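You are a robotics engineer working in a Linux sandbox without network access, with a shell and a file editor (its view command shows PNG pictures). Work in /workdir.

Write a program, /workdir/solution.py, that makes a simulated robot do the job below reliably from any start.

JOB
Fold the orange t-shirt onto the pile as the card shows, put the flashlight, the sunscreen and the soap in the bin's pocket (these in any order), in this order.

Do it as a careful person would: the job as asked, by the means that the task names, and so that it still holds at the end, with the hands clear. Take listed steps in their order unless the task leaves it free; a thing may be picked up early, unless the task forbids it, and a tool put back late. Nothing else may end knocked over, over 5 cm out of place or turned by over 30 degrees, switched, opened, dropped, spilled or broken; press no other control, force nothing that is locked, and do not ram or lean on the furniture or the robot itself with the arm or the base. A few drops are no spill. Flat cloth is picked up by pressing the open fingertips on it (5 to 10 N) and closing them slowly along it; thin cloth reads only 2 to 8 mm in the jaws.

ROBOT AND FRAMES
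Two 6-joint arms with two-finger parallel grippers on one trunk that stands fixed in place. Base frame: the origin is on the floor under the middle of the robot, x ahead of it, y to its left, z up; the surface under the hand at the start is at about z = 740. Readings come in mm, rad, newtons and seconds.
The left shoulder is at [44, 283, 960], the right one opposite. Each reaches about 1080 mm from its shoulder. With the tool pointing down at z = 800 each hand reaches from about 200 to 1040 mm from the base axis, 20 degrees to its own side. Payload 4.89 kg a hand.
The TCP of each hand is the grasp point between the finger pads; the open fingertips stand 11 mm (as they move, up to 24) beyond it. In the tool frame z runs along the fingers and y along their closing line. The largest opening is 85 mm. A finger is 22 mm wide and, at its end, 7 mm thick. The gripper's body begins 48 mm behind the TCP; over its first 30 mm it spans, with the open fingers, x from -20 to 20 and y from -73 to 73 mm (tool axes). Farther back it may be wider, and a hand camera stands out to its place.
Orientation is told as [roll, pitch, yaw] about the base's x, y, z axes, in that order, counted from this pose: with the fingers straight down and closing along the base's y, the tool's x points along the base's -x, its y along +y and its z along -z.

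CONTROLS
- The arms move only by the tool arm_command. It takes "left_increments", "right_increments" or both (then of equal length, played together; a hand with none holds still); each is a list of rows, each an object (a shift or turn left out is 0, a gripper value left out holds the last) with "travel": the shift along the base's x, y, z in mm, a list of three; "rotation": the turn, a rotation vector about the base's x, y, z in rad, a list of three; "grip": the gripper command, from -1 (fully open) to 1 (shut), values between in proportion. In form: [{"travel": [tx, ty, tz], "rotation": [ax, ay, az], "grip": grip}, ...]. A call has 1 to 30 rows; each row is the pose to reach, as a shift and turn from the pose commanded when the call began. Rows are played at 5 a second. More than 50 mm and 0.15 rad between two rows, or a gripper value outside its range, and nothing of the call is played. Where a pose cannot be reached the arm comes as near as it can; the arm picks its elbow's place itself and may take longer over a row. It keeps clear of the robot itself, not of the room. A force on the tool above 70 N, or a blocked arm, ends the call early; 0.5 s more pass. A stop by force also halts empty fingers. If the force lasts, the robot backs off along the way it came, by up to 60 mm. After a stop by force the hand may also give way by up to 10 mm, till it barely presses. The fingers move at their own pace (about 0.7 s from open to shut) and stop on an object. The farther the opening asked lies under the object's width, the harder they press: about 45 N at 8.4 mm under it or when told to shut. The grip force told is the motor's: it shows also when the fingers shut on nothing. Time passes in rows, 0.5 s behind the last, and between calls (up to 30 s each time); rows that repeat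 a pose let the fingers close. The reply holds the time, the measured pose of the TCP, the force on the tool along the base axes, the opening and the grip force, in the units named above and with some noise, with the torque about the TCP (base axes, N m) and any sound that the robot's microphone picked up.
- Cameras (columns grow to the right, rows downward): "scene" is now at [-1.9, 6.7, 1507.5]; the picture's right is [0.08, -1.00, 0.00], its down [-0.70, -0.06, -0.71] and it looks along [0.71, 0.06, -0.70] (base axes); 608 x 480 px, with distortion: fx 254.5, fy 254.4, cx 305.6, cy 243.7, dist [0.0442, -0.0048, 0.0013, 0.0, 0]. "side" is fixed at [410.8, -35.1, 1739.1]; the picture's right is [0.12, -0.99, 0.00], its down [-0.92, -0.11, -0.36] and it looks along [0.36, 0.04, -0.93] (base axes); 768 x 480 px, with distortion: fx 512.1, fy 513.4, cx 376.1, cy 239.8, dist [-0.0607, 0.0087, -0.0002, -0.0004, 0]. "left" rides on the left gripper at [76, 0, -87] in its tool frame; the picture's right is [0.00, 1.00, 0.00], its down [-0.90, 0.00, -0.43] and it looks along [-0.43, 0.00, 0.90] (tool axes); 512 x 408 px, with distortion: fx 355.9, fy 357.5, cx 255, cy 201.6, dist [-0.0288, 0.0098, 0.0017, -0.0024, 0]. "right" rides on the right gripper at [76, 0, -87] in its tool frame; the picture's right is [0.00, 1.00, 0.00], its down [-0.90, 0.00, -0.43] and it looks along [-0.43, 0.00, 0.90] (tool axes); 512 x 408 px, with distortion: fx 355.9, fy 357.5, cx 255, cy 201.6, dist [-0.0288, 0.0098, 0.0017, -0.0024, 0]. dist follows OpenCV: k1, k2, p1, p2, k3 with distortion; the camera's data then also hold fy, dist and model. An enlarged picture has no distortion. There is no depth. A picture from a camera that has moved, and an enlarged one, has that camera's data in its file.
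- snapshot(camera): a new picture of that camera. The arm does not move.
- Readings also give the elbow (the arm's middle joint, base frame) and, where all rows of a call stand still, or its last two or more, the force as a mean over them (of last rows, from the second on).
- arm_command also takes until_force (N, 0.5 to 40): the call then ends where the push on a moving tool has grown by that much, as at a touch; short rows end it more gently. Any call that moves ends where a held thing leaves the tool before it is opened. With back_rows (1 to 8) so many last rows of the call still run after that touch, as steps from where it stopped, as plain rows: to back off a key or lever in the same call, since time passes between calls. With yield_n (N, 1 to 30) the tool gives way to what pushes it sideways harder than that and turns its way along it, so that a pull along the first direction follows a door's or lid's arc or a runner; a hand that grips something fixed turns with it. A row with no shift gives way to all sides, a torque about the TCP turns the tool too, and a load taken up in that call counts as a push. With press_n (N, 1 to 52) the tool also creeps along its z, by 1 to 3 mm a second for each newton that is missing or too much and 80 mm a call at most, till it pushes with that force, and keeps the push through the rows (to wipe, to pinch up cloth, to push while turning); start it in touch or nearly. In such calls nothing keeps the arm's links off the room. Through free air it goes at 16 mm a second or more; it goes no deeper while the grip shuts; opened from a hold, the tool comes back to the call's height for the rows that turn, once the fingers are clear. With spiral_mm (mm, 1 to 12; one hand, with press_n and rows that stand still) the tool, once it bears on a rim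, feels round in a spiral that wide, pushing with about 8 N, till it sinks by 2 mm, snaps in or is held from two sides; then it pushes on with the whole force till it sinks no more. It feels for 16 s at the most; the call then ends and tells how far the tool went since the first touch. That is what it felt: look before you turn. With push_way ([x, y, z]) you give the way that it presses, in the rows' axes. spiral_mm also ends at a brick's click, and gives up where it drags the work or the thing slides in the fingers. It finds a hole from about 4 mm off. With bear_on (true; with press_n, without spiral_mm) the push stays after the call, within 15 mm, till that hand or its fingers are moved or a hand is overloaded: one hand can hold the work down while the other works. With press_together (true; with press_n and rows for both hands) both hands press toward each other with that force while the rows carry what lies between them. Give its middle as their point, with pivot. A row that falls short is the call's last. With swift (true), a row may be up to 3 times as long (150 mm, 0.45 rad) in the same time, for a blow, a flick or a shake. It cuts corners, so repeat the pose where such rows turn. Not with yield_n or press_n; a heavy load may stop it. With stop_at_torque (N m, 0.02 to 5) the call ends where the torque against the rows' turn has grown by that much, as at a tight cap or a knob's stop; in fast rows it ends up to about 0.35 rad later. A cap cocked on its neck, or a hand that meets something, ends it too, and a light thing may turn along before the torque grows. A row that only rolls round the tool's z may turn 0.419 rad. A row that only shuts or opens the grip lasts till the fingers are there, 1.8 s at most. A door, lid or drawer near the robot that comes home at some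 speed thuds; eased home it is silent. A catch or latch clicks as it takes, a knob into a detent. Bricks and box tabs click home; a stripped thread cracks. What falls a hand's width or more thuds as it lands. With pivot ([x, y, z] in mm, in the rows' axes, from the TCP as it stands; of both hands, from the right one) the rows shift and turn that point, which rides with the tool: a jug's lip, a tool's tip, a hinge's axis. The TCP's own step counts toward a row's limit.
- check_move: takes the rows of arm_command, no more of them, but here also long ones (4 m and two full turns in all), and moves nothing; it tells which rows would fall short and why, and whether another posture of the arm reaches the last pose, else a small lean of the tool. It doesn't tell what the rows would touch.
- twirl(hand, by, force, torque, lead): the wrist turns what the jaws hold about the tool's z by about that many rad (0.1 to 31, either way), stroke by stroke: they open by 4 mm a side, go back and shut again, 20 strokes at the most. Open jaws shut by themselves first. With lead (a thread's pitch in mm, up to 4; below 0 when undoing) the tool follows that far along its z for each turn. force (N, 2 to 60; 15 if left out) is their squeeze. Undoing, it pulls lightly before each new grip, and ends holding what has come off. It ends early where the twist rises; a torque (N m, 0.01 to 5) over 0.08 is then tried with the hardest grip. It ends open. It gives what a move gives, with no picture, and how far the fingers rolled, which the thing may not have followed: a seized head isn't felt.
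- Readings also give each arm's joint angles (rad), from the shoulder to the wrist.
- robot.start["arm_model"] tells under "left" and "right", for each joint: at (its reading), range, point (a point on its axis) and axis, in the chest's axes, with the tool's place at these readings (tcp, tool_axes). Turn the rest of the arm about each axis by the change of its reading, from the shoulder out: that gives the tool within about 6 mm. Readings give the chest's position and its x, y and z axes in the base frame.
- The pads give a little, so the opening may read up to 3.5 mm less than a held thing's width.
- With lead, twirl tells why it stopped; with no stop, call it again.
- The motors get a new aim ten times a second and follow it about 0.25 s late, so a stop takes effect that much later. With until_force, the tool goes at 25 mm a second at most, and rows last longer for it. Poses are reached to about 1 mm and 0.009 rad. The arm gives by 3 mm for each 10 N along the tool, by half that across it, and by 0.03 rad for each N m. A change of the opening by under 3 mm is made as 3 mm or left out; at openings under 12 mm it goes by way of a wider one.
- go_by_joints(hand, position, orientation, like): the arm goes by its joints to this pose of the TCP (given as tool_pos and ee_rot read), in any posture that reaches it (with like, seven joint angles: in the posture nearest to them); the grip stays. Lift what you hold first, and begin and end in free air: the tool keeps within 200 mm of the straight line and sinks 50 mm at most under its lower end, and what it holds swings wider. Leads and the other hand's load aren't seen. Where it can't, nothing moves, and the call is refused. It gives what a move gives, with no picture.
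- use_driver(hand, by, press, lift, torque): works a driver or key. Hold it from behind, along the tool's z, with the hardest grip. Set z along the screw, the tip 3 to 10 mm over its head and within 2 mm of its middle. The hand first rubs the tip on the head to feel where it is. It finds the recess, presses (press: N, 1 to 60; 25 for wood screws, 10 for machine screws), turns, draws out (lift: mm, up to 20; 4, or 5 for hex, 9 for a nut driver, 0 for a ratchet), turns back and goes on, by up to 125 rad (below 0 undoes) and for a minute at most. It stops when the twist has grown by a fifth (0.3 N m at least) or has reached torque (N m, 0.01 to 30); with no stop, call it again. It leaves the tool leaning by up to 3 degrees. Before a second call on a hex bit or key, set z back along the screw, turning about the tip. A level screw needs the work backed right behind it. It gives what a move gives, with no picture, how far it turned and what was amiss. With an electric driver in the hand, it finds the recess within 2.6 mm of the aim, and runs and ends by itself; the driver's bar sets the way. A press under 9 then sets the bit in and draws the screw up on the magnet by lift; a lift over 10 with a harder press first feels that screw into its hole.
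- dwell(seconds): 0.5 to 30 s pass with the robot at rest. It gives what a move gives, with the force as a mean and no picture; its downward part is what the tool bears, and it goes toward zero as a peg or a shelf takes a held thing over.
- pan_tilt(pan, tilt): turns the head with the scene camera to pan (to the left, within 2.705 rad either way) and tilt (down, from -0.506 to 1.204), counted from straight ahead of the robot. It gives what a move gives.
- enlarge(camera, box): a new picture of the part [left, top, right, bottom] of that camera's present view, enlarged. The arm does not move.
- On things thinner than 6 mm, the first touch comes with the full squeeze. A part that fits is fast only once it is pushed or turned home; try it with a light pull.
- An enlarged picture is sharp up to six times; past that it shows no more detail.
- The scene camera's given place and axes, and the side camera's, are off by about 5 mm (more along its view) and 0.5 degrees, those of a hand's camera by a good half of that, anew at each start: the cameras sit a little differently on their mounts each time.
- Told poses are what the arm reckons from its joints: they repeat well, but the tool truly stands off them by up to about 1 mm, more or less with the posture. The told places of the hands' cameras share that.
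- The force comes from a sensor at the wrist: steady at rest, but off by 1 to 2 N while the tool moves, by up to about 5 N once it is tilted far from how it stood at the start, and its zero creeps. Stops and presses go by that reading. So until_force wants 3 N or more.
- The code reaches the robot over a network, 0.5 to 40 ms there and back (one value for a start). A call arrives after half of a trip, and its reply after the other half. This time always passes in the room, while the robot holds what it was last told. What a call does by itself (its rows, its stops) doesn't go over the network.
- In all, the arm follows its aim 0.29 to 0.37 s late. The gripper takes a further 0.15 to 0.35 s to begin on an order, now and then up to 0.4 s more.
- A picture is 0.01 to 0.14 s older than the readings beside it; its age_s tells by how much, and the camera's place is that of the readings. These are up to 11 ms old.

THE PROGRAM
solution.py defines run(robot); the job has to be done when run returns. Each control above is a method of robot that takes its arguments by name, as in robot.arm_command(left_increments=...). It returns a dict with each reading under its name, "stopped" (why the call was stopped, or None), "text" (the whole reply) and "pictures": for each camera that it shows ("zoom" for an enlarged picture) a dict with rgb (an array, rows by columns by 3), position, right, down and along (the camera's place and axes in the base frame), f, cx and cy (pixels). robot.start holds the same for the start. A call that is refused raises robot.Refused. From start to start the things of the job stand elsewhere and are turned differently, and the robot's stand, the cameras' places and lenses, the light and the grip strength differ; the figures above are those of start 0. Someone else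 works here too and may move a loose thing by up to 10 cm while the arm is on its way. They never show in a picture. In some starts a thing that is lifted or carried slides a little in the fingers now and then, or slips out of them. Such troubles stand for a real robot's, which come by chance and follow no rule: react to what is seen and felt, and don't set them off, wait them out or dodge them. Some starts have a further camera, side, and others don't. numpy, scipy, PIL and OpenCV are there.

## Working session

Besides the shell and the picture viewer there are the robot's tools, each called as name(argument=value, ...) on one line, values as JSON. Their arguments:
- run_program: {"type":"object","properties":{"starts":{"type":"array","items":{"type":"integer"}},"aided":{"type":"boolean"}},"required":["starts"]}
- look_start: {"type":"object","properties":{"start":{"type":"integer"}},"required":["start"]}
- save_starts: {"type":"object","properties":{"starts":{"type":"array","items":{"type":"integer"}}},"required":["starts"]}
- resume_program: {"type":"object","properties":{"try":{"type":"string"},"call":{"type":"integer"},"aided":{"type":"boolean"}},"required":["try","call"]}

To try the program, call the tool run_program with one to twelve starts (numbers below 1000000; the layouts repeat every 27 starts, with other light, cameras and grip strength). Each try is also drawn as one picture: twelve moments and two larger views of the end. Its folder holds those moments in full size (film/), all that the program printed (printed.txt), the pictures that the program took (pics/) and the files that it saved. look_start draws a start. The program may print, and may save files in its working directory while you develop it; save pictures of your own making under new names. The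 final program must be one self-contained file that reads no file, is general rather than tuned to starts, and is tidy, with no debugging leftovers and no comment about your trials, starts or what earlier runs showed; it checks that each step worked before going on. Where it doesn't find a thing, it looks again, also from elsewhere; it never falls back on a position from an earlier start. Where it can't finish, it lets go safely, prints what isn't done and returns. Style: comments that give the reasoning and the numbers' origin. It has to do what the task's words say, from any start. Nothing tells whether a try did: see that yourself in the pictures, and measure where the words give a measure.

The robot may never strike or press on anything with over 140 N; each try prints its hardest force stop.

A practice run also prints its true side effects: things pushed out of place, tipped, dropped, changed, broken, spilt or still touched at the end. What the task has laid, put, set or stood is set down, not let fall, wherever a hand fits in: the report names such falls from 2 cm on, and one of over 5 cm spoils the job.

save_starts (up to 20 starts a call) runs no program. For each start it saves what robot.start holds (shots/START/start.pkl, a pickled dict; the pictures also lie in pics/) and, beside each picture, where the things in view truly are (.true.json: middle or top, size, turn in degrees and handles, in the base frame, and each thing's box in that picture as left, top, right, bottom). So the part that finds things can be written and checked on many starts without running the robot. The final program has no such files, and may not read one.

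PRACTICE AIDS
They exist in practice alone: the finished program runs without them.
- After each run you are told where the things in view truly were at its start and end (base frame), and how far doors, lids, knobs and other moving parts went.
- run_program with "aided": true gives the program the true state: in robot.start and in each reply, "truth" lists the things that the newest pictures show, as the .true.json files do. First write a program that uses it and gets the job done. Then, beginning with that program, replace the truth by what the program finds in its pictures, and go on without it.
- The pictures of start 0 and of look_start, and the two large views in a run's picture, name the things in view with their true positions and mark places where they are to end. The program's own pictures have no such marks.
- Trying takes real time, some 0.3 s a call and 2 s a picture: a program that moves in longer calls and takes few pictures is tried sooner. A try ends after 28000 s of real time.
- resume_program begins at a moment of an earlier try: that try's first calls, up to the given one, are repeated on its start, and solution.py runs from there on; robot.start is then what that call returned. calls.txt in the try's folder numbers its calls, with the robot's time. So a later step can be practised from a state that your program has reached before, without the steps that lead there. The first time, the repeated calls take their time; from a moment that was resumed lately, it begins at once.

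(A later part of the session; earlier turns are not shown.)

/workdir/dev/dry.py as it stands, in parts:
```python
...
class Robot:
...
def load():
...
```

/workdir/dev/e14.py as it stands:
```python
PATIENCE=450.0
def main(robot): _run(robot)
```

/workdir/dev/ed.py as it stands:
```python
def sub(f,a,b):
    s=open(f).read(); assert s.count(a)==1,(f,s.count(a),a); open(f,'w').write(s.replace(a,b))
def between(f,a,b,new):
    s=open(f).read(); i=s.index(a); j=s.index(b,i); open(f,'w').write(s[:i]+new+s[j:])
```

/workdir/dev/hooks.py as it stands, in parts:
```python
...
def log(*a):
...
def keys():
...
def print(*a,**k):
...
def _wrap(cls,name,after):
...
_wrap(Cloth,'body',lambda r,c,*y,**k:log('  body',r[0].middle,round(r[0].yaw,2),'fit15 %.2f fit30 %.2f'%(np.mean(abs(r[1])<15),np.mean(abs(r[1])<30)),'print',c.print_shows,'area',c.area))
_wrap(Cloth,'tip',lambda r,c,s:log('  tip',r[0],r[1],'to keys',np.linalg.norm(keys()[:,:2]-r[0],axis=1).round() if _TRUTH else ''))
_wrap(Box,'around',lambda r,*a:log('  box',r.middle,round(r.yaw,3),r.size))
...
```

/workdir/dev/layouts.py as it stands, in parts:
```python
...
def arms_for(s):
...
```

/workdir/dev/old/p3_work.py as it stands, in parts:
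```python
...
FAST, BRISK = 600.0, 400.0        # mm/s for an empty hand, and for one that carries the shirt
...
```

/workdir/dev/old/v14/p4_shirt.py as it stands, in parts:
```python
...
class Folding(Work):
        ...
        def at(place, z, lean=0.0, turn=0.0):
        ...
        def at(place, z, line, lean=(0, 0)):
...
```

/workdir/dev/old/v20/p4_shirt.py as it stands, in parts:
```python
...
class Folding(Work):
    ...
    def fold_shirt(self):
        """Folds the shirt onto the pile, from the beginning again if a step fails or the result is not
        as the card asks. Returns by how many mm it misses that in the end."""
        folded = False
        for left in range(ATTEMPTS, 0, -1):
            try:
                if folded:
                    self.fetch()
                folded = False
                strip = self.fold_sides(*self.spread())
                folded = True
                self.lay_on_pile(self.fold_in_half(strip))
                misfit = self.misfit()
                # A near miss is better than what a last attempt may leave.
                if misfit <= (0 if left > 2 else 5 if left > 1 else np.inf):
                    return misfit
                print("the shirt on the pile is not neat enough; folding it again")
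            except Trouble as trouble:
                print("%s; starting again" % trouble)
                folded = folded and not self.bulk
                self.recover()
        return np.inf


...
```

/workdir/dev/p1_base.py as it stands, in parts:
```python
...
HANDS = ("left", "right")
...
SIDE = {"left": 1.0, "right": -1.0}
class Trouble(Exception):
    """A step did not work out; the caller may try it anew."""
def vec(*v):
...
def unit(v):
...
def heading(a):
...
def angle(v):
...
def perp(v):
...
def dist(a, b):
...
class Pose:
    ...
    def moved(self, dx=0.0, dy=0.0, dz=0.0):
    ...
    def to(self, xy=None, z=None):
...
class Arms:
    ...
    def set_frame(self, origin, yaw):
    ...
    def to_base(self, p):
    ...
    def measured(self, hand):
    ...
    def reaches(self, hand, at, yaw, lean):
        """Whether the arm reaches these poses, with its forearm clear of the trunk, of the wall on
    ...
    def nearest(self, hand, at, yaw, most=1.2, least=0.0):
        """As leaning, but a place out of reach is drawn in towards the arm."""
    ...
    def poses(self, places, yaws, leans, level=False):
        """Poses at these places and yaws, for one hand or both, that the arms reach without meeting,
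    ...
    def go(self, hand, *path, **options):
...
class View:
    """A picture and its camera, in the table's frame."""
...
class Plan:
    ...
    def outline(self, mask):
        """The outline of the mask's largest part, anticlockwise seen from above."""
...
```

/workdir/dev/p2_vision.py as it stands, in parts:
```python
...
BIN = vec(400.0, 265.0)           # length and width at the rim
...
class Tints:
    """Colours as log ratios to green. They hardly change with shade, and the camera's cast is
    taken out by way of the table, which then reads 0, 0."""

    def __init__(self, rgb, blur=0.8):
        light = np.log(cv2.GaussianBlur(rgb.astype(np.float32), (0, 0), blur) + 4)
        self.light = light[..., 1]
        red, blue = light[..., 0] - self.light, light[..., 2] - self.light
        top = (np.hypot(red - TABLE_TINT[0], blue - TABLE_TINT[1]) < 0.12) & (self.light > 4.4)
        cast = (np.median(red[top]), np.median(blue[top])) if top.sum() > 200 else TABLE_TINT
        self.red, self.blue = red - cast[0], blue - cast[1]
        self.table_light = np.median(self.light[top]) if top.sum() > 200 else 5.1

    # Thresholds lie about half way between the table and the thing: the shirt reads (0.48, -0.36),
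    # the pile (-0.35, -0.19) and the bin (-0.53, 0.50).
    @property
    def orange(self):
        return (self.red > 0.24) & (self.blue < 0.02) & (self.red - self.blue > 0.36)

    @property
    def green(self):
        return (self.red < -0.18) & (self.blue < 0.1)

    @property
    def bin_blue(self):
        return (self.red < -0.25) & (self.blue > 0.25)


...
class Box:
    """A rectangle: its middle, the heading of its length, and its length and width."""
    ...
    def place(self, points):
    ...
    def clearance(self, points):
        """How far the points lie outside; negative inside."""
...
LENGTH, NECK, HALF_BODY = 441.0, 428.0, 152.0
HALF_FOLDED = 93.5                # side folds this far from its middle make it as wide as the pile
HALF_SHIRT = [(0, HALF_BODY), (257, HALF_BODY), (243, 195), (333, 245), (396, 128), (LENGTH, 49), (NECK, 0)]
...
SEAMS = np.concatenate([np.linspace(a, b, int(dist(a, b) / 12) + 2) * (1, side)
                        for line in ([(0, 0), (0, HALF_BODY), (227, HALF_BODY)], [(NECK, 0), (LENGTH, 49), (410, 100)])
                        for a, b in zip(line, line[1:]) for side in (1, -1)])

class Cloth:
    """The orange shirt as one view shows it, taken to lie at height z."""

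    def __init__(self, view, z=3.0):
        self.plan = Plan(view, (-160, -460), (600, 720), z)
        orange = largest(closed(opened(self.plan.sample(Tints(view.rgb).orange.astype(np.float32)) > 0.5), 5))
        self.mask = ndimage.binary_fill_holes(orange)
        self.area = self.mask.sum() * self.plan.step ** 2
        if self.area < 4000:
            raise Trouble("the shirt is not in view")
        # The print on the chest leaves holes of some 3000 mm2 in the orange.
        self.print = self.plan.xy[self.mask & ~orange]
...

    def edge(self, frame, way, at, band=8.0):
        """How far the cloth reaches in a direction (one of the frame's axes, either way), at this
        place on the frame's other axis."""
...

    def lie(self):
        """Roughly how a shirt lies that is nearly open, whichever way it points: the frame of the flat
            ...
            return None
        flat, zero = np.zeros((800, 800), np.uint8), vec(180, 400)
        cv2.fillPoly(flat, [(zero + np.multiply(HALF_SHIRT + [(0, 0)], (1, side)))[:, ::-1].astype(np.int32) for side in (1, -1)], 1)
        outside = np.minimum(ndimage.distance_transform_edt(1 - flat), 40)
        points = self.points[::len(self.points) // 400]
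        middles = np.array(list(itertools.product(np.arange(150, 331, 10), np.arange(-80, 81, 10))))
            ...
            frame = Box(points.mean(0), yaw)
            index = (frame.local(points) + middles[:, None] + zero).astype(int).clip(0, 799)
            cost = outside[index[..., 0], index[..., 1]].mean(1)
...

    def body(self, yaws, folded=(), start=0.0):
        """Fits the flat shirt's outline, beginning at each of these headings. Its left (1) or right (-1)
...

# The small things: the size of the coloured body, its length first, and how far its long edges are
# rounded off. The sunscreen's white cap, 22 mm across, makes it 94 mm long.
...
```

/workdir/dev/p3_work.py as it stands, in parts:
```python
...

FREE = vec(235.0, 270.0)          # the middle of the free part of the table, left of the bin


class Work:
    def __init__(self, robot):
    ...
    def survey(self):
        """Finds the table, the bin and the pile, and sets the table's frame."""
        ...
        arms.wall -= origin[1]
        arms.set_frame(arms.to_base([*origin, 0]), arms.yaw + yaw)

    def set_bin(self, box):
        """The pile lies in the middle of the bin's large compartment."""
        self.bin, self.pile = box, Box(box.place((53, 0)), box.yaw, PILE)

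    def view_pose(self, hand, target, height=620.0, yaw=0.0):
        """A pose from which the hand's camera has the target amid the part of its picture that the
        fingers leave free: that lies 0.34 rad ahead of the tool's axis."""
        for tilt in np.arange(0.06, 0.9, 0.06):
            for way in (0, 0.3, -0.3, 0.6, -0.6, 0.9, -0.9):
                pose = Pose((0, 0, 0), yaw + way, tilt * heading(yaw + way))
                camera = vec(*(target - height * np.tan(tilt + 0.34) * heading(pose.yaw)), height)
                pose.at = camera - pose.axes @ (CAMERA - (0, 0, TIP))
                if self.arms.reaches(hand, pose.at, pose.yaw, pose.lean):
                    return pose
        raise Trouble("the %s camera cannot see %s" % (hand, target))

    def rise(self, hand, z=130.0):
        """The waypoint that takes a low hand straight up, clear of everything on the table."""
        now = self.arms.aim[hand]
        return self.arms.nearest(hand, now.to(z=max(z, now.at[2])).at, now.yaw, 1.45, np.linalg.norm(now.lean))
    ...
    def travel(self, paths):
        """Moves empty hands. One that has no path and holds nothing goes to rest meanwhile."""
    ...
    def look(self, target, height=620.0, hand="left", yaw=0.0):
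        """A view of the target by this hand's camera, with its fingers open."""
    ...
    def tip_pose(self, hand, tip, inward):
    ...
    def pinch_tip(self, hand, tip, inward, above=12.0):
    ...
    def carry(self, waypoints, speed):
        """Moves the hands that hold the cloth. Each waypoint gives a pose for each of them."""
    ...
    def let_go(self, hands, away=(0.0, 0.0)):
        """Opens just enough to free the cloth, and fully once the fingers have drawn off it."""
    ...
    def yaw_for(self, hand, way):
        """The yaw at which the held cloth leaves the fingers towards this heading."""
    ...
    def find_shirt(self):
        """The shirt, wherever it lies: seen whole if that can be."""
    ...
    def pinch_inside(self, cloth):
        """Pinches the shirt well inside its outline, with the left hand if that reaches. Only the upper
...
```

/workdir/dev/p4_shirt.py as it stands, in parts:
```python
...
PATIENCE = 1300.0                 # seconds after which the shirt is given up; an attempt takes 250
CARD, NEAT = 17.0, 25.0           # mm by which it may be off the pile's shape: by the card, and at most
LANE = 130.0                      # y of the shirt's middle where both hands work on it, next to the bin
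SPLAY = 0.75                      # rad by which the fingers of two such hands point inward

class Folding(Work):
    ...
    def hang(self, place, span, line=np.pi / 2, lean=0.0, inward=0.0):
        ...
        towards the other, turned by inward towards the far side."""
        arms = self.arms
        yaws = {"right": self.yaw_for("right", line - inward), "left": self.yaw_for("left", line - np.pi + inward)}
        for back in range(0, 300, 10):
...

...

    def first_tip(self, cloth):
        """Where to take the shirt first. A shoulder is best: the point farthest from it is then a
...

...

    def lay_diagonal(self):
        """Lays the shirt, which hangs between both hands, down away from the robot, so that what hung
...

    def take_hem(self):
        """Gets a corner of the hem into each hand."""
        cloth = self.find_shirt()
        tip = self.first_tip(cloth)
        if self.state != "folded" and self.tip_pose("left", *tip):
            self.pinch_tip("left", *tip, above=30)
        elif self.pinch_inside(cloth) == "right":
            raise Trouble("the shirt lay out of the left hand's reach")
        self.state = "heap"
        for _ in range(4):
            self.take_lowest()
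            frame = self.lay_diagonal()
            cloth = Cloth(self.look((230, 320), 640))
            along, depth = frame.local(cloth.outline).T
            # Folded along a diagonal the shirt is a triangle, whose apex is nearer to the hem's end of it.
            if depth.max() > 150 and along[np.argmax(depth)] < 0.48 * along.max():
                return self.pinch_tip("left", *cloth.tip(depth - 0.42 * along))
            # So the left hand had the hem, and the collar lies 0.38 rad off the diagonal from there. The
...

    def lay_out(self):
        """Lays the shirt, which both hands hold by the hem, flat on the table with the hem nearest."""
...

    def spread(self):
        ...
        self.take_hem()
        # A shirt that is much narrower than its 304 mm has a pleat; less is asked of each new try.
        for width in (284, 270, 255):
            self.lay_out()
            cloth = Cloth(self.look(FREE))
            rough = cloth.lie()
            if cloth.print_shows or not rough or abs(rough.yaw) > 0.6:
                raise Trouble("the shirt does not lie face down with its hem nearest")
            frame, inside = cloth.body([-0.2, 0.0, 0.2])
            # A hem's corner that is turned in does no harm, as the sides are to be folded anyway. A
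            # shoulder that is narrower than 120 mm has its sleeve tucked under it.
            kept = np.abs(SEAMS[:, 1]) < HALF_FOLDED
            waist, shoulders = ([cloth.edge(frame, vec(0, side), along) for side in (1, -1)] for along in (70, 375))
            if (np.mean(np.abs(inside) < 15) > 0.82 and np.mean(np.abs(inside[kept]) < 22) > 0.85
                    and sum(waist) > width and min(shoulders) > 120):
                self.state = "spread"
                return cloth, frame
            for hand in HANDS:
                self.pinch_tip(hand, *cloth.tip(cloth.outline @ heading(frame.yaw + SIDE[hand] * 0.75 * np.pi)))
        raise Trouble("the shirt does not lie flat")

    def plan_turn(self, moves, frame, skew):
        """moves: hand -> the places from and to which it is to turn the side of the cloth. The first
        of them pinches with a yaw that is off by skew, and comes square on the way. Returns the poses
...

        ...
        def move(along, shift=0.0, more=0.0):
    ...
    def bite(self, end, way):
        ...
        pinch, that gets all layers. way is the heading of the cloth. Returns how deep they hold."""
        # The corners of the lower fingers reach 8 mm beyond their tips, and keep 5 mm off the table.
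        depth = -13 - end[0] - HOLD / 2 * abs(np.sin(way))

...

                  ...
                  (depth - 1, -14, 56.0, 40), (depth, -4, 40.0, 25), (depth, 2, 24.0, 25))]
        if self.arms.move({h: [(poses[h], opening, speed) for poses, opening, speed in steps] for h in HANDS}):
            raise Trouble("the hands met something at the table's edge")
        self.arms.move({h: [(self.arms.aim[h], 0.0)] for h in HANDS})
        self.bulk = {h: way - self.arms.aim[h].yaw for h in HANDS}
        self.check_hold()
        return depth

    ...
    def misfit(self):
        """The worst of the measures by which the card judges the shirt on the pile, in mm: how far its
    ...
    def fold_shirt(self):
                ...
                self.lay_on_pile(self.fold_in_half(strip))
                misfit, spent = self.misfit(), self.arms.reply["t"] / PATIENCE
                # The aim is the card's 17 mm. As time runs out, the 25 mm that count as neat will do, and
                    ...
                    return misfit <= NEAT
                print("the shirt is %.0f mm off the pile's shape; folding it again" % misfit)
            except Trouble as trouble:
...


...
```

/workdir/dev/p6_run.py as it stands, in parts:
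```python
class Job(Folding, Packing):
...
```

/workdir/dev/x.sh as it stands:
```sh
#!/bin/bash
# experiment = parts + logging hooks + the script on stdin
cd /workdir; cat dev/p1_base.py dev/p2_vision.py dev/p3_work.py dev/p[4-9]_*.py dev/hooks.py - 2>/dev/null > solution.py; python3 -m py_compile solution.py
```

```bash
cd /workdir/dev; mkdir -p old/v26b; cp p[1-6]_*.py old/v26b/; python3 - <<'E'
from ed import *
# --- vision: the doubled shirt
sub('p2_vision.py','''# The small things: the size''','''class Doubled(Cloth):
    """The shirt as two hands have laid it down: doubled over along the line between them. hold is a
    frame from the right hand along about that line."""

    # Points of the flat shirt by which it may have hung: the right hand's, and the left one's.
    BY_SHOULDER = [((0, -HALF_BODY), (435, 60)), ((0, -HALF_BODY), (410, 0))]
    BY_SLEEVE = [ends[::order] for order in (1, -1) for ends in (
        ((0, -HALF_BODY), (333, 245)), ((0, -HALF_BODY), (375, 160)), ((333, -245), (333, 245)), ((333, -245), (255, 195)))]

    def __init__(self, view, hold):
        super().__init__(view)
        along, depth = hold.local(self.outline).T
        near, far = self.outline[np.argmin(along + 0.7 * depth)], self.outline[np.argmax(along - 0.7 * depth)]
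        self.crease = Box(near, angle(far - near), (dist(near, far), 0))

    def hem_corner(self):
        """The hem's second corner and the way from it into the cloth, or None unless the right hand holds
        the first. The hem then runs straight from that hand, at about 1.1 rad to the crease, and ends
        square after 190 to 300 mm. A sleeve's end leaves a notch in that line, a shoulder is blunt."""
        local = self.crease.local(self.outline)
        score = local @ (-0.6, 1)
        tip, inward = self.tip(score, 40)
        hem = self.crease.local(tip)
        ring = np.roll(local, -int(np.argmax(score)), 0)
        bow = ring[:np.argmin(np.linalg.norm(ring, axis=1)) + 1] @ perp(unit(hem))
        square = inward @ unit(self.crease.middle - tip) > SQ
        if 185 < np.linalg.norm(hem) < 310 and angle(hem) > 1 and square and -23 < bow.min() and bow.max() < 28:
            return tip, inward
        return None

    def shoulder(self, side, holds):
        """Where the left (1) or right (-1) shoulder lies, as the shirt is seen. The flat shirt is doubled
        between each of these pairs of points, and sagged and skewed a little; the best cover tells."""
        def cells(points):
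            return set(map(tuple, (points // 10).astype(int)))

        seen, flat, fits = cells(self.crease.local(self.points[::3])), np.argwhere(flat_shirt()[::5, ::5]) * 5 - FLAT_ZERO, []
        for (near, far), sag, skew in itertools.product(holds, (0.7, 0.85, 1.0), (-0.1, 0.0, 0.1)):
            line = Box(near, angle(np.subtract(far, near)))
            points = line.local(np.vstack([flat, (NECK, 72 * side * np.sign(line.local((NECK, 0))[1] - 1))]))
            points = np.column_stack([points[:, 0], np.abs(points[:, 1])]) @ [[self.crease.size[0] / dist(near, far), 0], [skew, sag]]
            drawn = cells(points)
            fits.append((len(drawn & seen) / len(drawn | seen), self.crease.place(points[-1])))
        return max(fits, key=lambda fit: fit[0])[1]


# The small things: the size''')
sub('p2_vision.py','''        flat, zero = np.zeros((800, 800), np.uint8), vec(180, 400)
        cv2.fillPoly(flat, [(zero + np.multiply(HALF_SHIRT + [(0, 0)], (1, side)))[:, ::-1].astype(np.int32) for side in (1, -1)], 1)
        outside = np.minimum(ndimage.distance_transform_edt(1 - flat), 40)
''','''        outside = np.minimum(ndimage.distance_transform_edt(1 - flat_shirt()), 40)
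''')
sub('p2_vision.py','middles[:, None] + zero)','middles[:, None] + FLAT_ZERO)')
sub('p2_vision.py','''

class Cloth:
''','''FLAT_ZERO = vec(180, 400)


def flat_shirt():
    """A drawing of the flat shirt, a pixel to the millimetre, with its hem's middle at FLAT_ZERO."""
    halves = [FLAT_ZERO + np.multiply(HALF_SHIRT + [(0, 0)], (1, side)) for side in (1, -1)]
    return cv2.fillPoly(np.zeros((800, 800), np.uint8), [half[:, ::-1].astype(np.int32) for half in halves], 1)


class Cloth:
''')
E
cat runs.py | head -20
cat > dg9.py <<'E'
from runs import *
import pickle,collections,time
import runs
D=pickle.load(open('/tmp/diag.pkl','rb')); D2=pickle.load(open('/tmp/diag2.pkl','rb'))
print(len(D),len(D2),D[0].keys(),D2[0].keys())
E
python3 dg9.py
```

```text
from devutil import *
ns=load_code('p1_base','p2_vision'); globals().update(ns)
class FA:
    def __init__(s,m): s.origin=np.array(m['origin']); s.turn=turn3(m['yaw'])
    def from_base(s,p): return s.turn.T@(np.asarray(p,float)-s.origin)
def shots(run):
    "list of (meta, View, keys) for the pictures of a run"
    metas=[json.loads(l) for l in open(run+'/meta.jsonl')]
    files=[f for f in sorted(glob.glob(run+'/pics/*.png')) if not os.path.basename(f).startswith('000')]
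    out=[]
    for m,f in zip(metas,files):
        fa=FA(m); v=View(load_shot(f),fa); v.file=f; v.fa=fa
        t=[t for t in m['truth'] if t['name']=='orange t-shirt']
        k=np.array([fa.from_base(p) for p in t[0]['own_corners']+[t[0]['neck']]]) if t else None
        out.append((m,v,k))
    return out
def planpic(v,k,low=(-60,-60),high=(560,640),step=1.5,z=3):
    p=Plan(v,low,high,z,step); im=show(p.rgb).copy()
    if k is not None:
        for n,q in zip('ABDCN',k):
217 217 dict_keys(['run', 'n', 'v', 'k', 'R', 'first', 'nxt', 'k2']) dict_keys(['run', 'n', 'k', 'R', 'first', 'nxt', 'k2', 'r', 'l', 'cls', 'o', 'print', 'area', 'npr', 'pr', 'f', 'len', 'L', 'K'])
```

```bash
cd /workdir/dev; cat > dg9.py <<'E'
from runs import *
import pickle,collections,time
D=pickle.load(open('/tmp/diag.pkl','rb')); D2=pickle.load(open('/tmp/diag2.pkl','rb'))
rows=[]
for x,y in zip(D,D2):
    v=View.__new__(View); v.__dict__.update(x['v']); c=Doubled(v,Box(x['R'][:2],1.35)); k=x['k'][:,:2]
    local=c.crease.local(c.outline); score=local@(-0.6,1); tip,inward=c.tip(score,40); hem=c.crease.local(tip)
    ring=np.roll(local,-int(np.argmax(score)),0); bow=ring[:np.argmin(np.linalg.norm(ring,axis=1))+1]@perp(unit(hem))
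    ok=y['cls'][1]=='h' and np.linalg.norm(k[:2]-tip,axis=1).min()<35 and dist(*k[:2])>100
    side=-1 if c.print_shows else 1
    t=time.process_time(); s1=c.shoulder(side,c.BY_SHOULDER+c.BY_SLEEVE); t=time.process_time()-t; s2=c.shoulder(side,c.BY_SHOULDER); s3=c.shoulder(side,c.BY_SLEEVE)
    near=lambda s:c.outline[np.argmin(np.linalg.norm(c.outline-s,axis=1))]
    al,de=Box(x['R'][:2],1.35).local(c.outline).T; bearing=np.arctan2(de,al.max()-al)-(0.27 if c.print_shows else 0.49); old=c.tip(-al-2000*np.abs(bearing))[0]
    rows.append(dict(c=y['cls']+('1' if x['first'] else ''),ok=bool(ok),d=np.hypot(*hem),b=angle(hem),sq=inward@unit(c.crease.middle-tip),lo=bow.min(),hi=bow.max(),t=t,
      e=[dist(p,k[4]) for p in (s1,s2,s3,near(s1),near(s2),near(s3),old)],neckout=dist(near(k[4]),k[4])))
pickle.dump(rows,open('/tmp/dg9.pkl','wb'))
E
python3 dg9.py; python3 - <<'E'
import pickle,numpy as np,collections
R=pickle.load(open('/tmp/dg9.pkl','rb')); print('cpu',np.mean([r['t'] for r in R]))
for ok in (True,False):
    X=[r for r in R if r['ok']==ok and (ok or (185<r['d']<310 and r['b']>1 and r['lo']>-26 and r['hi']<33))]
    if ok: print({k:np.percentile([r[k] for r in X],(0,2,5,50,95,98,100)).round(2).tolist() for k in('d','b','sq','lo','hi')})
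    else: print(*sorted((round(r['sq'],2),r['c'],round(r['d']),round(r['b'],2),round(r['lo']),round(r['hi'])) for r in X),sep='\n')
for c in ('nh','sh','hs','hn','ss'):
    X=[r for r in R if r['c']==c and not r['ok']]; e=np.array([r['e'] for r in X]); print(c,len(X),'within 110 of neck',(e<110).sum(0),'median',np.median(e,0).round(),'neck at outline',sum(r['neckout']<40 for r in X))
E
```

```text
cpu 0.4275559243410142
{'d': [190.0, 219.49, 237.59, 273.39, 285.71, 290.76, 308.4], 'b': [0.9, 0.98, 1.03, 1.19, 1.27, 1.29, 1.31], 'sq': [0.45, 0.52, 0.57, 0.66, 0.74, 0.76, 0.79], 'lo': [-21.32, -18.43, -15.77, -5.51, -0.27, -0.0, 0.0], 'hi': [2.13, 2.31, 2.68, 8.74, 17.62, 20.84, 29.54]}
(np.float64(0.27), 'hs', 206, 1.07, -8, 16)
(np.float64(0.35), 'hs', 240, 1.08, -4, 28)
(np.float64(0.36), 'hs', 220, 1.16, -5, 17)
(np.float64(0.38), 'hs', 266, 1.13, -3, 25)
(np.float64(0.4), 'hs', 208, 1.28, -2, 32)
(np.float64(0.45), 'hs', 284, 1.04, -3, 31)
(np.float64(0.47), 'hs', 292, 1.01, 0, 28)
(np.float64(0.49), 'hs', 273, 1.12, 0, 32)
(np.float64(0.5), 'ss', 300, 1.06, -17, 20)
(np.float64(0.52), 'hn', 196, 1.02, -15, 7)
(np.float64(0.52), 'ss', 237, 1.3, -23, 10)
(np.float64(0.55), 'ss', 272, 1.16, -21, 11)
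(np.float64(0.56), 'hs', 262, 1.14, 0, 33)
(np.float64(0.59), 'hs', 252, 1.06, 0, 30)
(np.float64(0.61), 'nh', 262, 1.13, -2, 14)
(np.float64(0.67), 'hs', 279, 1.17, -5, 30)
(np.float64(0.73), 'nh', 286, 1.02, 0, 20)
(np.float64(0.78), 'hn', 254, 1.22, -7, 14)
(np.float64(0.87), 'hn', 193, 1.15, -1, 23)
nh 14 within 110 of neck [ 7 12  5  7 12  5  0] median [113.  56. 153. 106.  65. 153. 259.] neck at outline 14
sh 13 within 110 of neck [10  5 10 10  5 10  2] median [ 64. 118.  64.  63. 119.  63. 253.] neck at outline 11
hs 28 within 110 of neck [22  0 23 21  0 22 22] median [ 73. 336.  72.  72. 332.  72.  63.] neck at outline 26
hn 10 within 110 of neck [1 0 3 1 0 2 0] median [291. 337. 267. 301. 349. 251. 195.] neck at outline 10
ss 31 within 110 of neck [19  2 21 14  1 16  3] median [ 83. 185.  81. 115. 191. 109. 170.] neck at outline 12
```

```bash
cd /workdir/dev; python3 - <<'E'
from ed import *
sub('p2_vision.py','> SQ','> 0.51')
between('p2_vision.py','''    BY_SHOULDER = ''','''    def __init__(self, view, hold)''','''    HOLDS = [((0, -HALF_BODY), (435, 60)), ((0, -HALF_BODY), (410, 0))] + [
        ends[::order] for order in (1, -1) for ends in (((0, -HALF_BODY), (333, 245)), ((0, -HALF_BODY), (375, 160)),
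                                                        ((333, -245), (333, 245)), ((333, -245), (255, 195)))]

''')
sub('p2_vision.py','''    # Points of the flat shirt by which it may have hung: the right hand's, and the left one's.
''','''    # Points of the flat shirt by which it may have hung, the right hand's first: a corner of the hem
    # and a shoulder, or either way round a corner and a sleeve, or both sleeves.
''')
between('p2_vision.py','''    def shoulder(self, side, holds)''','''# The small things: the size''','''    def shoulder(self, side):
        """Where the left (1) or right (-1) shoulder lies, as the shirt is seen. The flat shirt is doubled
        between each pair of HOLDS, shrunk and skewed a little, and what covers this one best tells."""
        def cells(points):
            return set(map(tuple, (points // 10).astype(int).tolist()))

        seen, fits = cells(self.crease.local(self.points[::3])), []
        flat = np.argwhere(flat_shirt()[::5, ::5]) * 5 - FLAT_ZERO
        for (near, far), shrink, skew in itertools.product(self.HOLDS, (0.7, 0.85, 1.0), (-0.1, 0.0, 0.1)):
            line = Box(near, angle(np.subtract(far, near)))
            # The half that is turned over has its sides changed round.
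            points = line.local(np.vstack([flat, (NECK, 72 * side * np.sign(line.local((NECK, 0))[1]))]))
            points[:, 1] = np.abs(points[:, 1])
            points = points @ [[self.crease.size[0] / dist(near, far), 0], [skew, shrink]]
            drawn = cells(points)
            fits.append((len(drawn & seen) / len(drawn | seen), self.crease.place(points[-1])))
        return max(fits, key=lambda fit: fit[0])[1]


''')
sub('p2_vision.py','''    def edge(self, frame, way''','''    @property
    def side(self):
        """The side of the shoulder by which the shirt is to be hung, so that its print comes to face the
        robot and it is then laid face down: the left one (1) if it lies face down already."""
        return -1 if self.print_shows else 1

    def edge(self, frame, way''')
sub('p2_vision.py','''    def shoulder(self, side):
        """Where the left (1) or right (-1) shoulder lies, as the shirt is seen. The flat shirt is doubled
        between each pair of HOLDS, shrunk and skewed a little, and what covers this one best tells."""''','''    def shoulder(self):
        """Where the shoulder lies by which it is to be hung. The flat shirt is doubled between each pair
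        of HOLDS, shrunk and skewed a little, and what covers this one best tells."""''')
sub('p2_vision.py','72 * side * np.sign','72 * self.side * np.sign')

between('p4_shirt.py','''    def first_tip''','''    def lay_diagonal''','''    def take_tip(self, cloth, score):
        """Pinches, with the left hand, the point of the outline that scores best and lies on the table.
        Returns False, without moving, if that is out of reach."""
        tip = cloth.tip(score - 3 * np.maximum(25 - cloth.outline[:, 0], 0))
        if not self.tip_pose("left", *tip):
            return False
        self.pinch_tip("left", *tip, above=30)
        return True

    def take_first(self):
        """Takes the shirt with the left hand, as it lies. A shoulder is best: the point farthest from it
        is a corner of the hem. On a heap, the tip that sticks out most is the best guess."""
        cloth = self.find_shirt()
        frame, outline = cloth.lie(), cloth.outline
        if frame:
            score = -np.linalg.norm(outline - frame.place((NECK, 72 * cloth.side)), axis=1)
        elif self.state == "spread":
            score = outline @ vec(1, 0.4 * cloth.side)
        else:
            score = (np.linalg.norm(outline - cloth.points.mean(0), axis=1) - 0.3 * np.maximum(outline[:, 0] - 330, 0)
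                     - np.maximum(70 - self.bin.clearance(outline), 0))
        if (self.state == "folded" or not self.take_tip(cloth, score)) and self.pinch_inside(cloth) == "right":
            raise Trouble("the shirt lay out of the left hand's reach")
        self.state = "heap"

    def take_lowest(self):
        """Hangs the shirt from the left hand, and takes its lowest point with the right one."""
        arms = self.arms
        # From a shoulder it hangs 490 mm long. Its lowest point is to land where the right hand reaches
        # well, and the rest is laid out from there in a line.
        land, top, way = vec(40, 40), 490, unit(vec(0.45, 0.9))
        for _ in range(4):
            now, yaw = arms.aim["left"], self.yaw_for("left", angle(-way))
            path = [arms.nearest("left", (*(land + s * way), z), yaw, 0.9)
                    for s, z in ((0, top), (0, top), (40, 450), (170, 330), (310, 200), (440, 60))]
            up = arms.nearest("left", (*(0.7 * now.at[:2] + 0.3 * land), 300), now.yaw)
            self.travel({})
            self.carry([{"left": pose} for pose in (up, *path)], BRISK)
            cloth = Cloth(self.look((130, 120), 430, "right", 0.6))
            tip, inward = cloth.tip(np.linalg.norm(cloth.outline - arms.aim["left"].at[:2], axis=1))
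            if tip[0] > 16 and self.bin.clearance(tip) > 25 and self.tip_pose("right", tip, inward):
                return self.pinch_tip("right", tip, inward)
            # It has swung to the bin, over the table's edge or too far left. From the hem or a sleeve it
            # hangs 520 mm long, and so needs more height to swing back.
            land, top = land + 0.5 * np.clip((80, 65) - tip, -90, 90), 530
        raise Trouble("the right hand cannot get at the shirt")

''')
between('p4_shirt.py','''    def take_hem''','''    def lay_out''','''    def take_hem(self):
        """Gets a corner of the hem into each hand."""
        self.take_first()
        for _ in range(5):
            self.take_lowest()
            hold = self.lay_diagonal()
            cloth = Doubled(self.look((230, 320), 640), hold)
            corner = cloth.hem_corner()
            if corner:
                return self.pinch_tip("left", *corner)
            self.carry([{"right": self.arms.aim["right"].to(z=35)}], 225)
            self.let_go(["right"])
            if not self.take_tip(cloth, -np.linalg.norm(cloth.outline - cloth.shoulder(), axis=1)):
                self.take_first()
        raise Trouble("the hem is not to be found")

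''')
between('p4_shirt.py','''        # A shirt that is much narrower than its 304''','''    def plan_turn''','''        # A shirt that is much narrower than its 304 mm has a pleat; less is asked of each new try.
        for width, last in ((284, False), (270, False), (255, True)):
            self.lay_out()
            cloth = Cloth(self.look(FREE))
            rough = cloth.lie()
            if cloth.print_shows or not rough or abs(rough.yaw) > 0.6:
                raise Trouble("the shirt does not lie face down with its hem nearest")
            self.state = "spread"
            frame, inside = cloth.body([-0.2, 0.0, 0.2])
            # A hem's corner that is turned in does no harm, as the sides are to be folded anyway. A
            # shoulder that is narrower than 120 mm has its sleeve tucked under it.
            kept = np.abs(SEAMS[:, 1]) < HALF_FOLDED
            waist, shoulders = ([cloth.edge(frame, vec(0, side), along) for side in (1, -1)] for along in (70, 375))
            if (np.mean(np.abs(inside) < 15) > 0.82 and np.mean(np.abs(inside[kept]) < 22) > 0.85
                    and sum(waist) > width and min(shoulders) > 120):
                return cloth, frame
            if last:
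                raise Trouble("the shirt does not lie flat")
            for hand in HANDS:
                self.pinch_tip(hand, *cloth.tip(cloth.outline @ heading(frame.yaw + SIDE[hand] * 0.75 * np.pi)))

''')
sub('p4_shirt.py','''        if self.arms.move({h: [(poses[h], opening, speed) for poses, opening, speed in steps] for h in HANDS}):
            raise Trouble("the hands met something at the table's edge")
        self.arms.move({h: [(self.arms.aim[h], 0.0)] for h in HANDS})
        self.bulk = {h: way - self.arms.aim[h].yaw for h in HANDS}
''','''        stopped = (arms.move({h: [(poses[h], opening, speed) for poses, opening, speed in steps] for h in HANDS})
                   or arms.move({h: [(arms.aim[h], 0.0)] for h in HANDS}))
        # The folded shirt reads 10 mm at most in the jaws, the table's top 35.
        if stopped or max(map(arms.opening, HANDS)) > 18:
            arms.move({h: [(arms.aim[h], 85.0)] for h in HANDS})
            arms.move({h: [arms.aim[h].moved(dx=-45)] for h in HANDS}, 100)
            raise Trouble("the hands met the table's edge")
        self.bulk = {h: way - arms.aim[h].yaw for h in HANDS}
''')
sub('p4_shirt.py','''        # The corners of the lower fingers reach 8''','''        arms = self.arms
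        # The corners of the lower fingers reach 8''')
between('p4_shirt.py','''                misfit, spent = self.misfit()''','''                print("the shirt is %.0f mm off''','''                misfit = self.misfit()
                if misfit <= NEAT:
                    return True
''')
sub('p4_shirt.py','''CARD, NEAT = 17.0, 25.0           # mm by which it may be off the pile's shape: by the card, and at most
''','''NEAT = 24.0                       # mm by which it may be seen off the pile's shape; 25 still count as neat
''')
sub('p3_work.py','''        arms.set_frame(arms.to_base([*origin, 0]), arms.yaw + yaw)

''','''        arms.set_frame(arms.to_base([*origin, 0]), arms.yaw + yaw)
        edge = self.feel_edge()
        self.set_bin(Box(self.bin.middle - (edge, 0), self.bin.yaw, BIN))
        arms.set_frame(arms.to_base([edge, 0, 0]), arms.yaw)

    def feel_edge(self):
        """The x of the table's front edge, by a light touch of the shut left fingers. A camera is off by
        5 mm and more, and the fingers have to work closer to that edge."""
        arms = self.arms
        start = arms.poses({"left": vec(-36, LANE, -12)}, {"left": 0.0}, {"left": vec(0.1, 0)}, True)
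        if start is None:
            raise Trouble("the left hand does not reach the table's edge")
        start = start["left"]
        self.travel({"left": [(start.to(z=130), 0.0), (start.to(z=30), 0.0), (start, 0.0, 150)]})
        felt = arms.go("left", start.moved(dx=42), until_force=4)
        # The fingers are 22 mm wide.
        edge = arms.measured("left").at[0] + 11 * np.cos(start.lean[0])
        arms.go("left", start)
        return edge if felt else 0.0

''')
sub('p3_work.py','''left of the bin

''','''left of the bin
LANE = 130.0                      # y of the shirt's middle where both hands work on it, next to the bin

''')
sub('p4_shirt.py','''LANE = 130.0                      # y of the shirt's middle where both hands work on it, next to the bin
''','')
E
cat >> hooks.py <<'E'
_wrap(Work,'feel_edge',lambda r,w:log('  edge',round(r,1)))
_wrap(Doubled,'hem_corner',lambda r,c:log('  corner',r,'keys',c.crease.local(keys()).round().tolist() if _TRUTH else ''))
_wrap(Doubled,'shoulder',lambda r,c:log('  shoulder',r,'to keys',np.linalg.norm(keys()[:,:2]-r,axis=1).round() if _TRUTH else ''))
E
sed -i "s/lambda r,c,s:log('  tip'/lambda r,c,*s:log('  tip'/" hooks.py
cat > fe.py <<'E'
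from dry import *
import layouts
ns=load(); vec=ns['vec']
for s in range(27):
    A0,b,T=layouts.arms_for(s); r=Robot(s,None); w=ns['Job'](r); A=w.arms; A.set_frame(A0.origin,A0.yaw); A.wall=A0.wall
    p=A.poses({"left": vec(-36,130,-12)}, {"left": 0.0}, {"left": vec(0.1, 0)}, True)
    p=p and p['left']
    print(s,p and (p.lean.round(2).tolist(),[bool(A.reaches('left',q.at,q.yaw,q.lean)) for q in (p.to(z=130),p.moved(dx=42))]),end='; ')
E
./x.sh < e14.py; python3 fe.py
```

```text
0 ([0.1, 0.0], [True, True]); 1 ([0.1, 0.0], [True, True]); 2 ([0.1, 0.0], [True, True]); 3 ([0.1, 0.0], [True, True]); 4 ([0.1, 0.0], [True, True]); 5 ([0.1, 0.0], [True, True]); 6 ([0.1, 0.0], [True, True]); 7 ([0.1, 0.0], [True, True]); 8 ([0.1, 0.0], [True, True]); 9 ([0.1, 0.0], [True, True]); 10 ([0.1, 0.0], [True, True]); 11 ([0.1, 0.0], [True, True]); 12 ([0.1, 0.0], [True, True]); 13 ([0.1, 0.0], [True, True]); 14 ([0.1, 0.0], [True, True]); 15 ([0.1, 0.0], [True, True]); 16 ([0.1, 0.0], [True, True]); 17 ([0.1, 0.0], [True, True]); 18 ([0.1, 0.0], [True, True]); 19 ([0.1, 0.0], [True, True]); 20 ([0.1, 0.0], [True, True]); 21 ([0.1, 0.0], [True, True]); 22 ([0.1, 0.0], [True, True]); 23 ([0.1, 0.0], [True, True]); 24 ([0.1, 0.0], [True, True]); 25 ([0.1, 0.0], [True, True]); 26 ([0.1, 0.0], [True, True]); 
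```

```bash
cd /workdir/dev; cat > e17.py <<'E'
def main(robot):
    j=Job(robot); j.survey(); log('origin',j.arms.origin,j.arms.yaw); j.feel_edge(); j.travel({})
E
./x.sh < e17.py
```

```text
(no output)
```

run_program(starts=[28,30,33,41,44,48], aided=true)

```text
start 28: the program ran to its end; ended at 15 s after 10 calls; force stops 0; side effects: none; picture: runs/027_start28/film.png
truly, at the start (base frame, mm): orange t-shirt middle [932.0, 203.0, 766.0], its own corners (two of the hem, then the upper outer ends) [[947.0, 192.0, 741.0], [929.0, 256.0, 741.0], [917.0, 296.0, 745.0], [977.0, 115.0, 741.0]], the middle of its top edge [961.0, 314.0, 741.0], 23% lying open; flashlight middle [922.0, -415.0, 755.0], turned 94.0 degrees; bin's pocket top [701.0, -131.0, 744.0], turned -177.0 degrees; sunscreen middle [907.0, -311.0, 787.0], turned -160.0 degrees; soap middle [736.0, -391.0, 754.0], turned -66.0 degrees
truly, at the end (base frame, mm): orange t-shirt middle [932.0, 203.0, 766.0], its own corners (two of the hem, then the upper outer ends) [[947.0, 192.0, 741.0], [929.0, 256.0, 741.0], [917.0, 296.0, 745.0], [977.0, 115.0, 741.0]], the middle of its top edge [961.0, 314.0, 741.0], 23% lying open; flashlight middle [922.0, -415.0, 755.0], turned 94.0 degrees; bin's pocket top [701.0, -131.0, 744.0], turned -177.0 degrees; sunscreen middle [907.0, -311.0, 787.0], turned -160.0 degrees; soap middle [736.0, -391.0, 754.0], turned -66.0 degrees

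start 30: the program ran to its end; ended at 14 s after 10 calls; force stops 0; side effects: none; picture: runs/027_start30/film.png
truly, at the start (base frame, mm): orange t-shirt middle [866.0, 328.0, 766.0], its own corners (two of the hem, then the upper outer ends) [[885.0, 325.0, 741.0], [840.0, 374.0, 741.0], [812.0, 405.0, 745.0], [946.0, 269.0, 741.0]], the middle of its top edge [843.0, 440.0, 741.0], 24% lying open; flashlight middle [803.0, -352.0, 755.0], turned -154.0 degrees; bin's pocket top [758.0, -52.0, 744.0], turned -174.0 degrees; sunscreen middle [719.0, -332.0, 787.0], turned 68.0 degrees; soap middle [850.0, -259.0, 754.0], turned 90.0 degrees
truly, at the end (base frame, mm): orange t-shirt middle [866.0, 328.0, 766.0], its own corners (two of the hem, then the upper outer ends) [[885.0, 325.0, 741.0], [840.0, 374.0, 741.0], [812.0, 405.0, 745.0], [946.0, 269.0, 741.0]], the middle of its top edge [843.0, 440.0, 741.0], 24% lying open; flashlight middle [803.0, -352.0, 755.0], turned -154.0 degrees; bin's pocket top [758.0, -52.0, 744.0], turned -174.0 degrees; sunscreen middle [719.0, -332.0, 787.0], turned 68.0 degrees; soap middle [850.0, -259.0, 754.0], turned 90.0 degrees

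start 33: the program ran to its end; ended at 16 s after 10 calls; force stops 0; side effects: none; picture: runs/027_start33/film.png
truly, at the start (base frame, mm): orange t-shirt middle [927.0, 268.0, 766.0], its own corners (two of the hem, then the upper outer ends) [[943.0, 258.0, 741.0], [919.0, 320.0, 741.0], [903.0, 360.0, 745.0], [980.0, 184.0, 741.0]], the middle of its top edge [945.0, 381.0, 741.0], 24% lying open; flashlight middle [882.0, -323.0, 755.0], turned 139.0 degrees; bin's pocket top [760.0, -98.0, 744.0], turned 176.0 degrees; sunscreen middle [668.0, -264.0, 787.0], turned -83.0 degrees; soap middle [739.0, -356.0, 754.0], turned -75.0 degrees
truly, at the end (base frame, mm): orange t-shirt middle [927.0, 268.0, 766.0], its own corners (two of the hem, then the upper outer ends) [[943.0, 258.0, 741.0], [919.0, 320.0, 741.0], [903.0, 360.0, 745.0], [980.0, 184.0, 741.0]], the middle of its top edge [945.0, 381.0, 741.0], 24% lying open; flashlight middle [882.0, -323.0, 755.0], turned 139.0 degrees; bin's pocket top [760.0, -98.0, 744.0], turned 176.0 degrees; sunscreen middle [668.0, -264.0, 787.0], turned -83.0 degrees; soap middle [739.0, -356.0, 754.0], turned -75.0 degrees

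start 41: the program ran to its end; ended at 15 s after 10 calls; force stops 0; side effects: none; picture: runs/027_start41/film.png
truly, at the start (base frame, mm): orange t-shirt middle [872.0, 489.0, 766.0], its own corners (two of the hem, then the upper outer ends) [[890.0, 482.0, 741.0], [857.0, 541.0, 741.0], [836.0, 577.0, 745.0], [936.0, 414.0, 741.0]], the middle of its top edge [875.0, 604.0, 741.0], 24% lying open; flashlight middle [890.0, -156.0, 755.0], turned -85.0 degrees; bin's pocket top [672.0, 139.0, 744.0], turned 167.0 degrees; sunscreen middle [761.0, -177.0, 787.0], turned -80.0 degrees; soap middle [659.0, -124.0, 754.0], turned -62.0 degrees; camp bin middle [817.0, 107.0, 758.0], turned -103.0 degrees
truly, at the end (base frame, mm): orange t-shirt middle [872.0, 489.0, 766.0], its own corners (two of the hem, then the upper outer ends) [[890.0, 482.0, 741.0], [857.0, 541.0, 741.0], [836.0, 577.0, 745.0], [936.0, 414.0, 741.0]], the middle of its top edge [875.0, 604.0, 741.0], 24% lying open; flashlight middle [890.0, -156.0, 755.0], turned -85.0 degrees; bin's pocket top [672.0, 139.0, 744.0], turned 167.0 degrees; sunscreen middle [761.0, -177.0, 787.0], turned -80.0 degrees; soap middle [659.0, -124.0, 754.0], turned -62.0 degrees

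start 44: the program ran to its end; ended at 14 s after 10 calls; force stops 0; side effects: none; picture: runs/027_start44/film.png
truly, at the start (base frame, mm): orange t-shirt middle [813.0, 389.0, 766.0], its own corners (two of the hem, then the upper outer ends) [[832.0, 386.0, 741.0], [786.0, 435.0, 741.0], [756.0, 465.0, 745.0], [894.0, 332.0, 741.0]], the middle of its top edge [787.0, 501.0, 741.0], 24% lying open; flashlight middle [887.0, -221.0, 755.0], turned -5.0 degrees; bin's pocket top [675.0, 78.0, 744.0], turned -178.0 degrees; sunscreen middle [715.0, -335.0, 787.0], turned 34.0 degrees; soap middle [718.0, -214.0, 754.0], turned 179.0 degrees; camp bin middle [823.0, 83.0, 758.0], turned -88.0 degrees; folded green t-shirt middle [876.0, 81.0, 775.0], turned -87.0 degrees; folded green t-shirt middle [876.0, 86.0, 754.0], turned -90.0 degrees
truly, at the end (base frame, mm): orange t-shirt middle [813.0, 389.0, 766.0], its own corners (two of the hem, then the upper outer ends) [[832.0, 386.0, 741.0], [786.0, 435.0, 741.0], [756.0, 465.0, 745.0], [894.0, 332.0, 741.0]], the middle of its top edge [787.0, 501.0, 741.0], 24% lying open; flashlight middle [887.0, -221.0, 755.0], turned -5.0 degrees; bin's pocket top [675.0, 78.0, 744.0], turned -178.0 degrees; sunscreen middle [715.0, -335.0, 787.0], turned 34.0 degrees; soap middle [718.0, -214.0, 754.0], turned 179.0 degrees

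start 48: the program ran to its end; ended at 14 s after 10 calls; force stops 0; side effects: none; picture: runs/027_start48/film.png
truly, at the start (base frame, mm): orange t-shirt middle [795.0, 401.0, 766.0], its own corners (two of the hem, then the upper outer ends) [[813.0, 394.0, 741.0], [780.0, 452.0, 741.0], [758.0, 488.0, 745.0], [861.0, 326.0, 741.0]], the middle of its top edge [796.0, 515.0, 741.0], 24% lying open; flashlight middle [897.0, -155.0, 755.0], turned -33.0 degrees; bin's pocket top [694.0, 84.0, 744.0], turned -176.0 degrees; sunscreen middle [812.0, -107.0, 787.0], turned -101.0 degrees; soap middle [669.0, -168.0, 754.0], turned 52.0 degrees; camp bin middle [841.0, 95.0, 758.0], turned -86.0 degrees; folded green t-shirt middle [894.0, 96.0, 775.0], turned -85.0 degrees; folded green t-shirt middle [895.0, 103.0, 754.0], turned -87.0 degrees
truly, at the end (base frame, mm): orange t-shirt middle [795.0, 401.0, 766.0], its own corners (two of the hem, then the upper outer ends) [[813.0, 394.0, 741.0], [780.0, 452.0, 741.0], [758.0, 488.0, 745.0], [861.0, 326.0, 741.0]], the middle of its top edge [796.0, 515.0, 741.0], 24% lying open; flashlight middle [897.0, -155.0, 755.0], turned -33.0 degrees; bin's pocket top [694.0, 84.0, 744.0], turned -176.0 degrees; sunscreen middle [812.0, -107.0, 787.0], turned -101.0 degrees; soap middle [669.0, -168.0, 754.0], turned 52.0 degrees
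```

```bash
cd /workdir/runs; for d in 027_*; do echo $d; grep -E "edge |origin|STOP|Error" $d/log.txt | cut -c1-170 | sed 's/.*real=[0-9]* //' | tr '\n' ';'; echo; done
```

```text
027_start28
t=6.2 L[-36. 131. -12.] y-0.0 l0.10 F[-0.5  0.   0.7] w0.0 R[ -48. -440.  400.] y0.0 l0.00 F[ 0.1  0.3 -0.5] w85.2;t=7.9 L[-18. 131. -13.] y-0.0 l0.10 F[-2.8 -0.6 -0.2] w0.0 STOP touch;  edge -6.7;origin [621.9  19.2 740. ] 0.00014894690299799892;t=10.4 L[-36. 130. -12.] y-0.0 l0.10 F[-0.5  0.1  0.6] w0.0;t=12.4 L[-11. 130. -12.] y-0.0 l0.10 F[-2.2 -0.5  0.2] w0.0 STOP touch;  edge -0.1;
027_start30
t=4.7 L[-36. 130. -11.] y-0.0 l0.10 F[-0.3  0.1  0.1] w0.0 R[ -39. -536.  400.] y-0.0 l0.01 F[0.9 0.2 0.7] w85.1;t=6.8 L[ -8. 129. -12.] y-0.0 l0.10 F[-1.4 -0.2 -0.1] w0.0 STOP touch;  edge 3.3;origin [621.9 116.  740. ] 0.0001468268698588326;t=9.5 L[-36. 130. -12.] y-0.0 l0.10 F[-0.4  0.   0.1] w0.0;t=11.5 L[-11. 130. -12.] y-0.0 l0.10 F[-1.3 -0.1 -0.3] w0.0 STOP touch;  edge 0.1;
027_start33
t=6.6 L[-36. 131. -12.] y0.0 l0.10 F[-0.3 -0.4  0.8] w0.0 R[ -44. -453.  400.] y-0.0 l0.01 F[ 0.7  0.1 -0.5] w85.1;t=8.5 L[-10. 132. -13.] y0.0 l0.10 F[-1.1 -0.1  0.3] w0.0 STOP touch;  edge 0.8;origin [622.7  32.2 740. ] 0.005640800672659848;t=11.2 L[-36. 129. -13.] y0.0 l0.10 F[ 0.1 -0.4  0.4] w0.0;t=13.1 L[-11. 130. -13.] y0.0 l0.10 F[-0.5 -0.5  0.2] w0.0 STOP touch;  edge 0.1;
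027_start41
t=6.2 L[-35. 131. -13.] y0.0 l0.10 F[-0.3 -0.4 -0.3] w0.0 R[  15. -703.  400.] y0.0 l0.01 F[-0.6  0.1  0.6] w85.2;t=8.3 L[ -8. 131. -13.] y0.0 l0.10 F[-1.8  0.3 -0.9] w0.0 STOP touch;  edge 3.2;origin [571.6 281.7 740. ] -0.005565991321008997;t=10.7 L[-36. 130. -12.] y0.0 l0.10 F[-0.6  0.3  0.3] w0.0;t=12.7 L[-11. 130. -12.] y0.0 l0.10 F[-1.4 -0.1  0.3] w0.0 STOP touch;  edge -0.0;
027_start44
t=5.1 L[-36. 130. -12.] y-0.0 l0.10 F[-0.3  0.3  0.2] w0.0 R[   7. -640.  400.] y0.0 l0.00 F[-0.4 -0.3  0.1] w85.2;t=7.0 L[-14. 131. -13.] y-0.0 l0.09 F[-1.2  0.8  0.5] w0.0 STOP touch;  edge -2.7;origin [571.8 220.4 740. ] -0.0016263931111296847;t=9.5 L[-37. 129. -12.] y-0.0 l0.10 F[0.4 0.7 0.4] w0.0;t=11.5 L[-11. 130. -13.] y-0.0 l0.09 F[-1.2  1.   0.2] w0.0 STOP touch;  edge 0.0;
027_start48
t=4.8 L[-36. 130. -12.] y-0.0 l0.10 F[ 0.4 -0.3  0.1] w0.0 R[  11. -667.  400.] y0.0 l0.00 F[0. 0. 0.] w85.1;t=6.8 L[-10. 129. -13.] y-0.0 l0.09 F[-0.2  0.1 -0.4] w0.0 STOP touch;  edge 1.0;origin [572.1 246.6 740. ] -0.002832340566648237;t=9.2 L[-36. 130. -12.] y-0.0 l0.10 F[ 0.1  0.3 -0.6] w0.0;t=11.2 L[-11. 130. -13.] y-0.0 l0.10 F[-0.6 -0.1 -1.1] w0.0 STOP touch;  edge 0.2;
```

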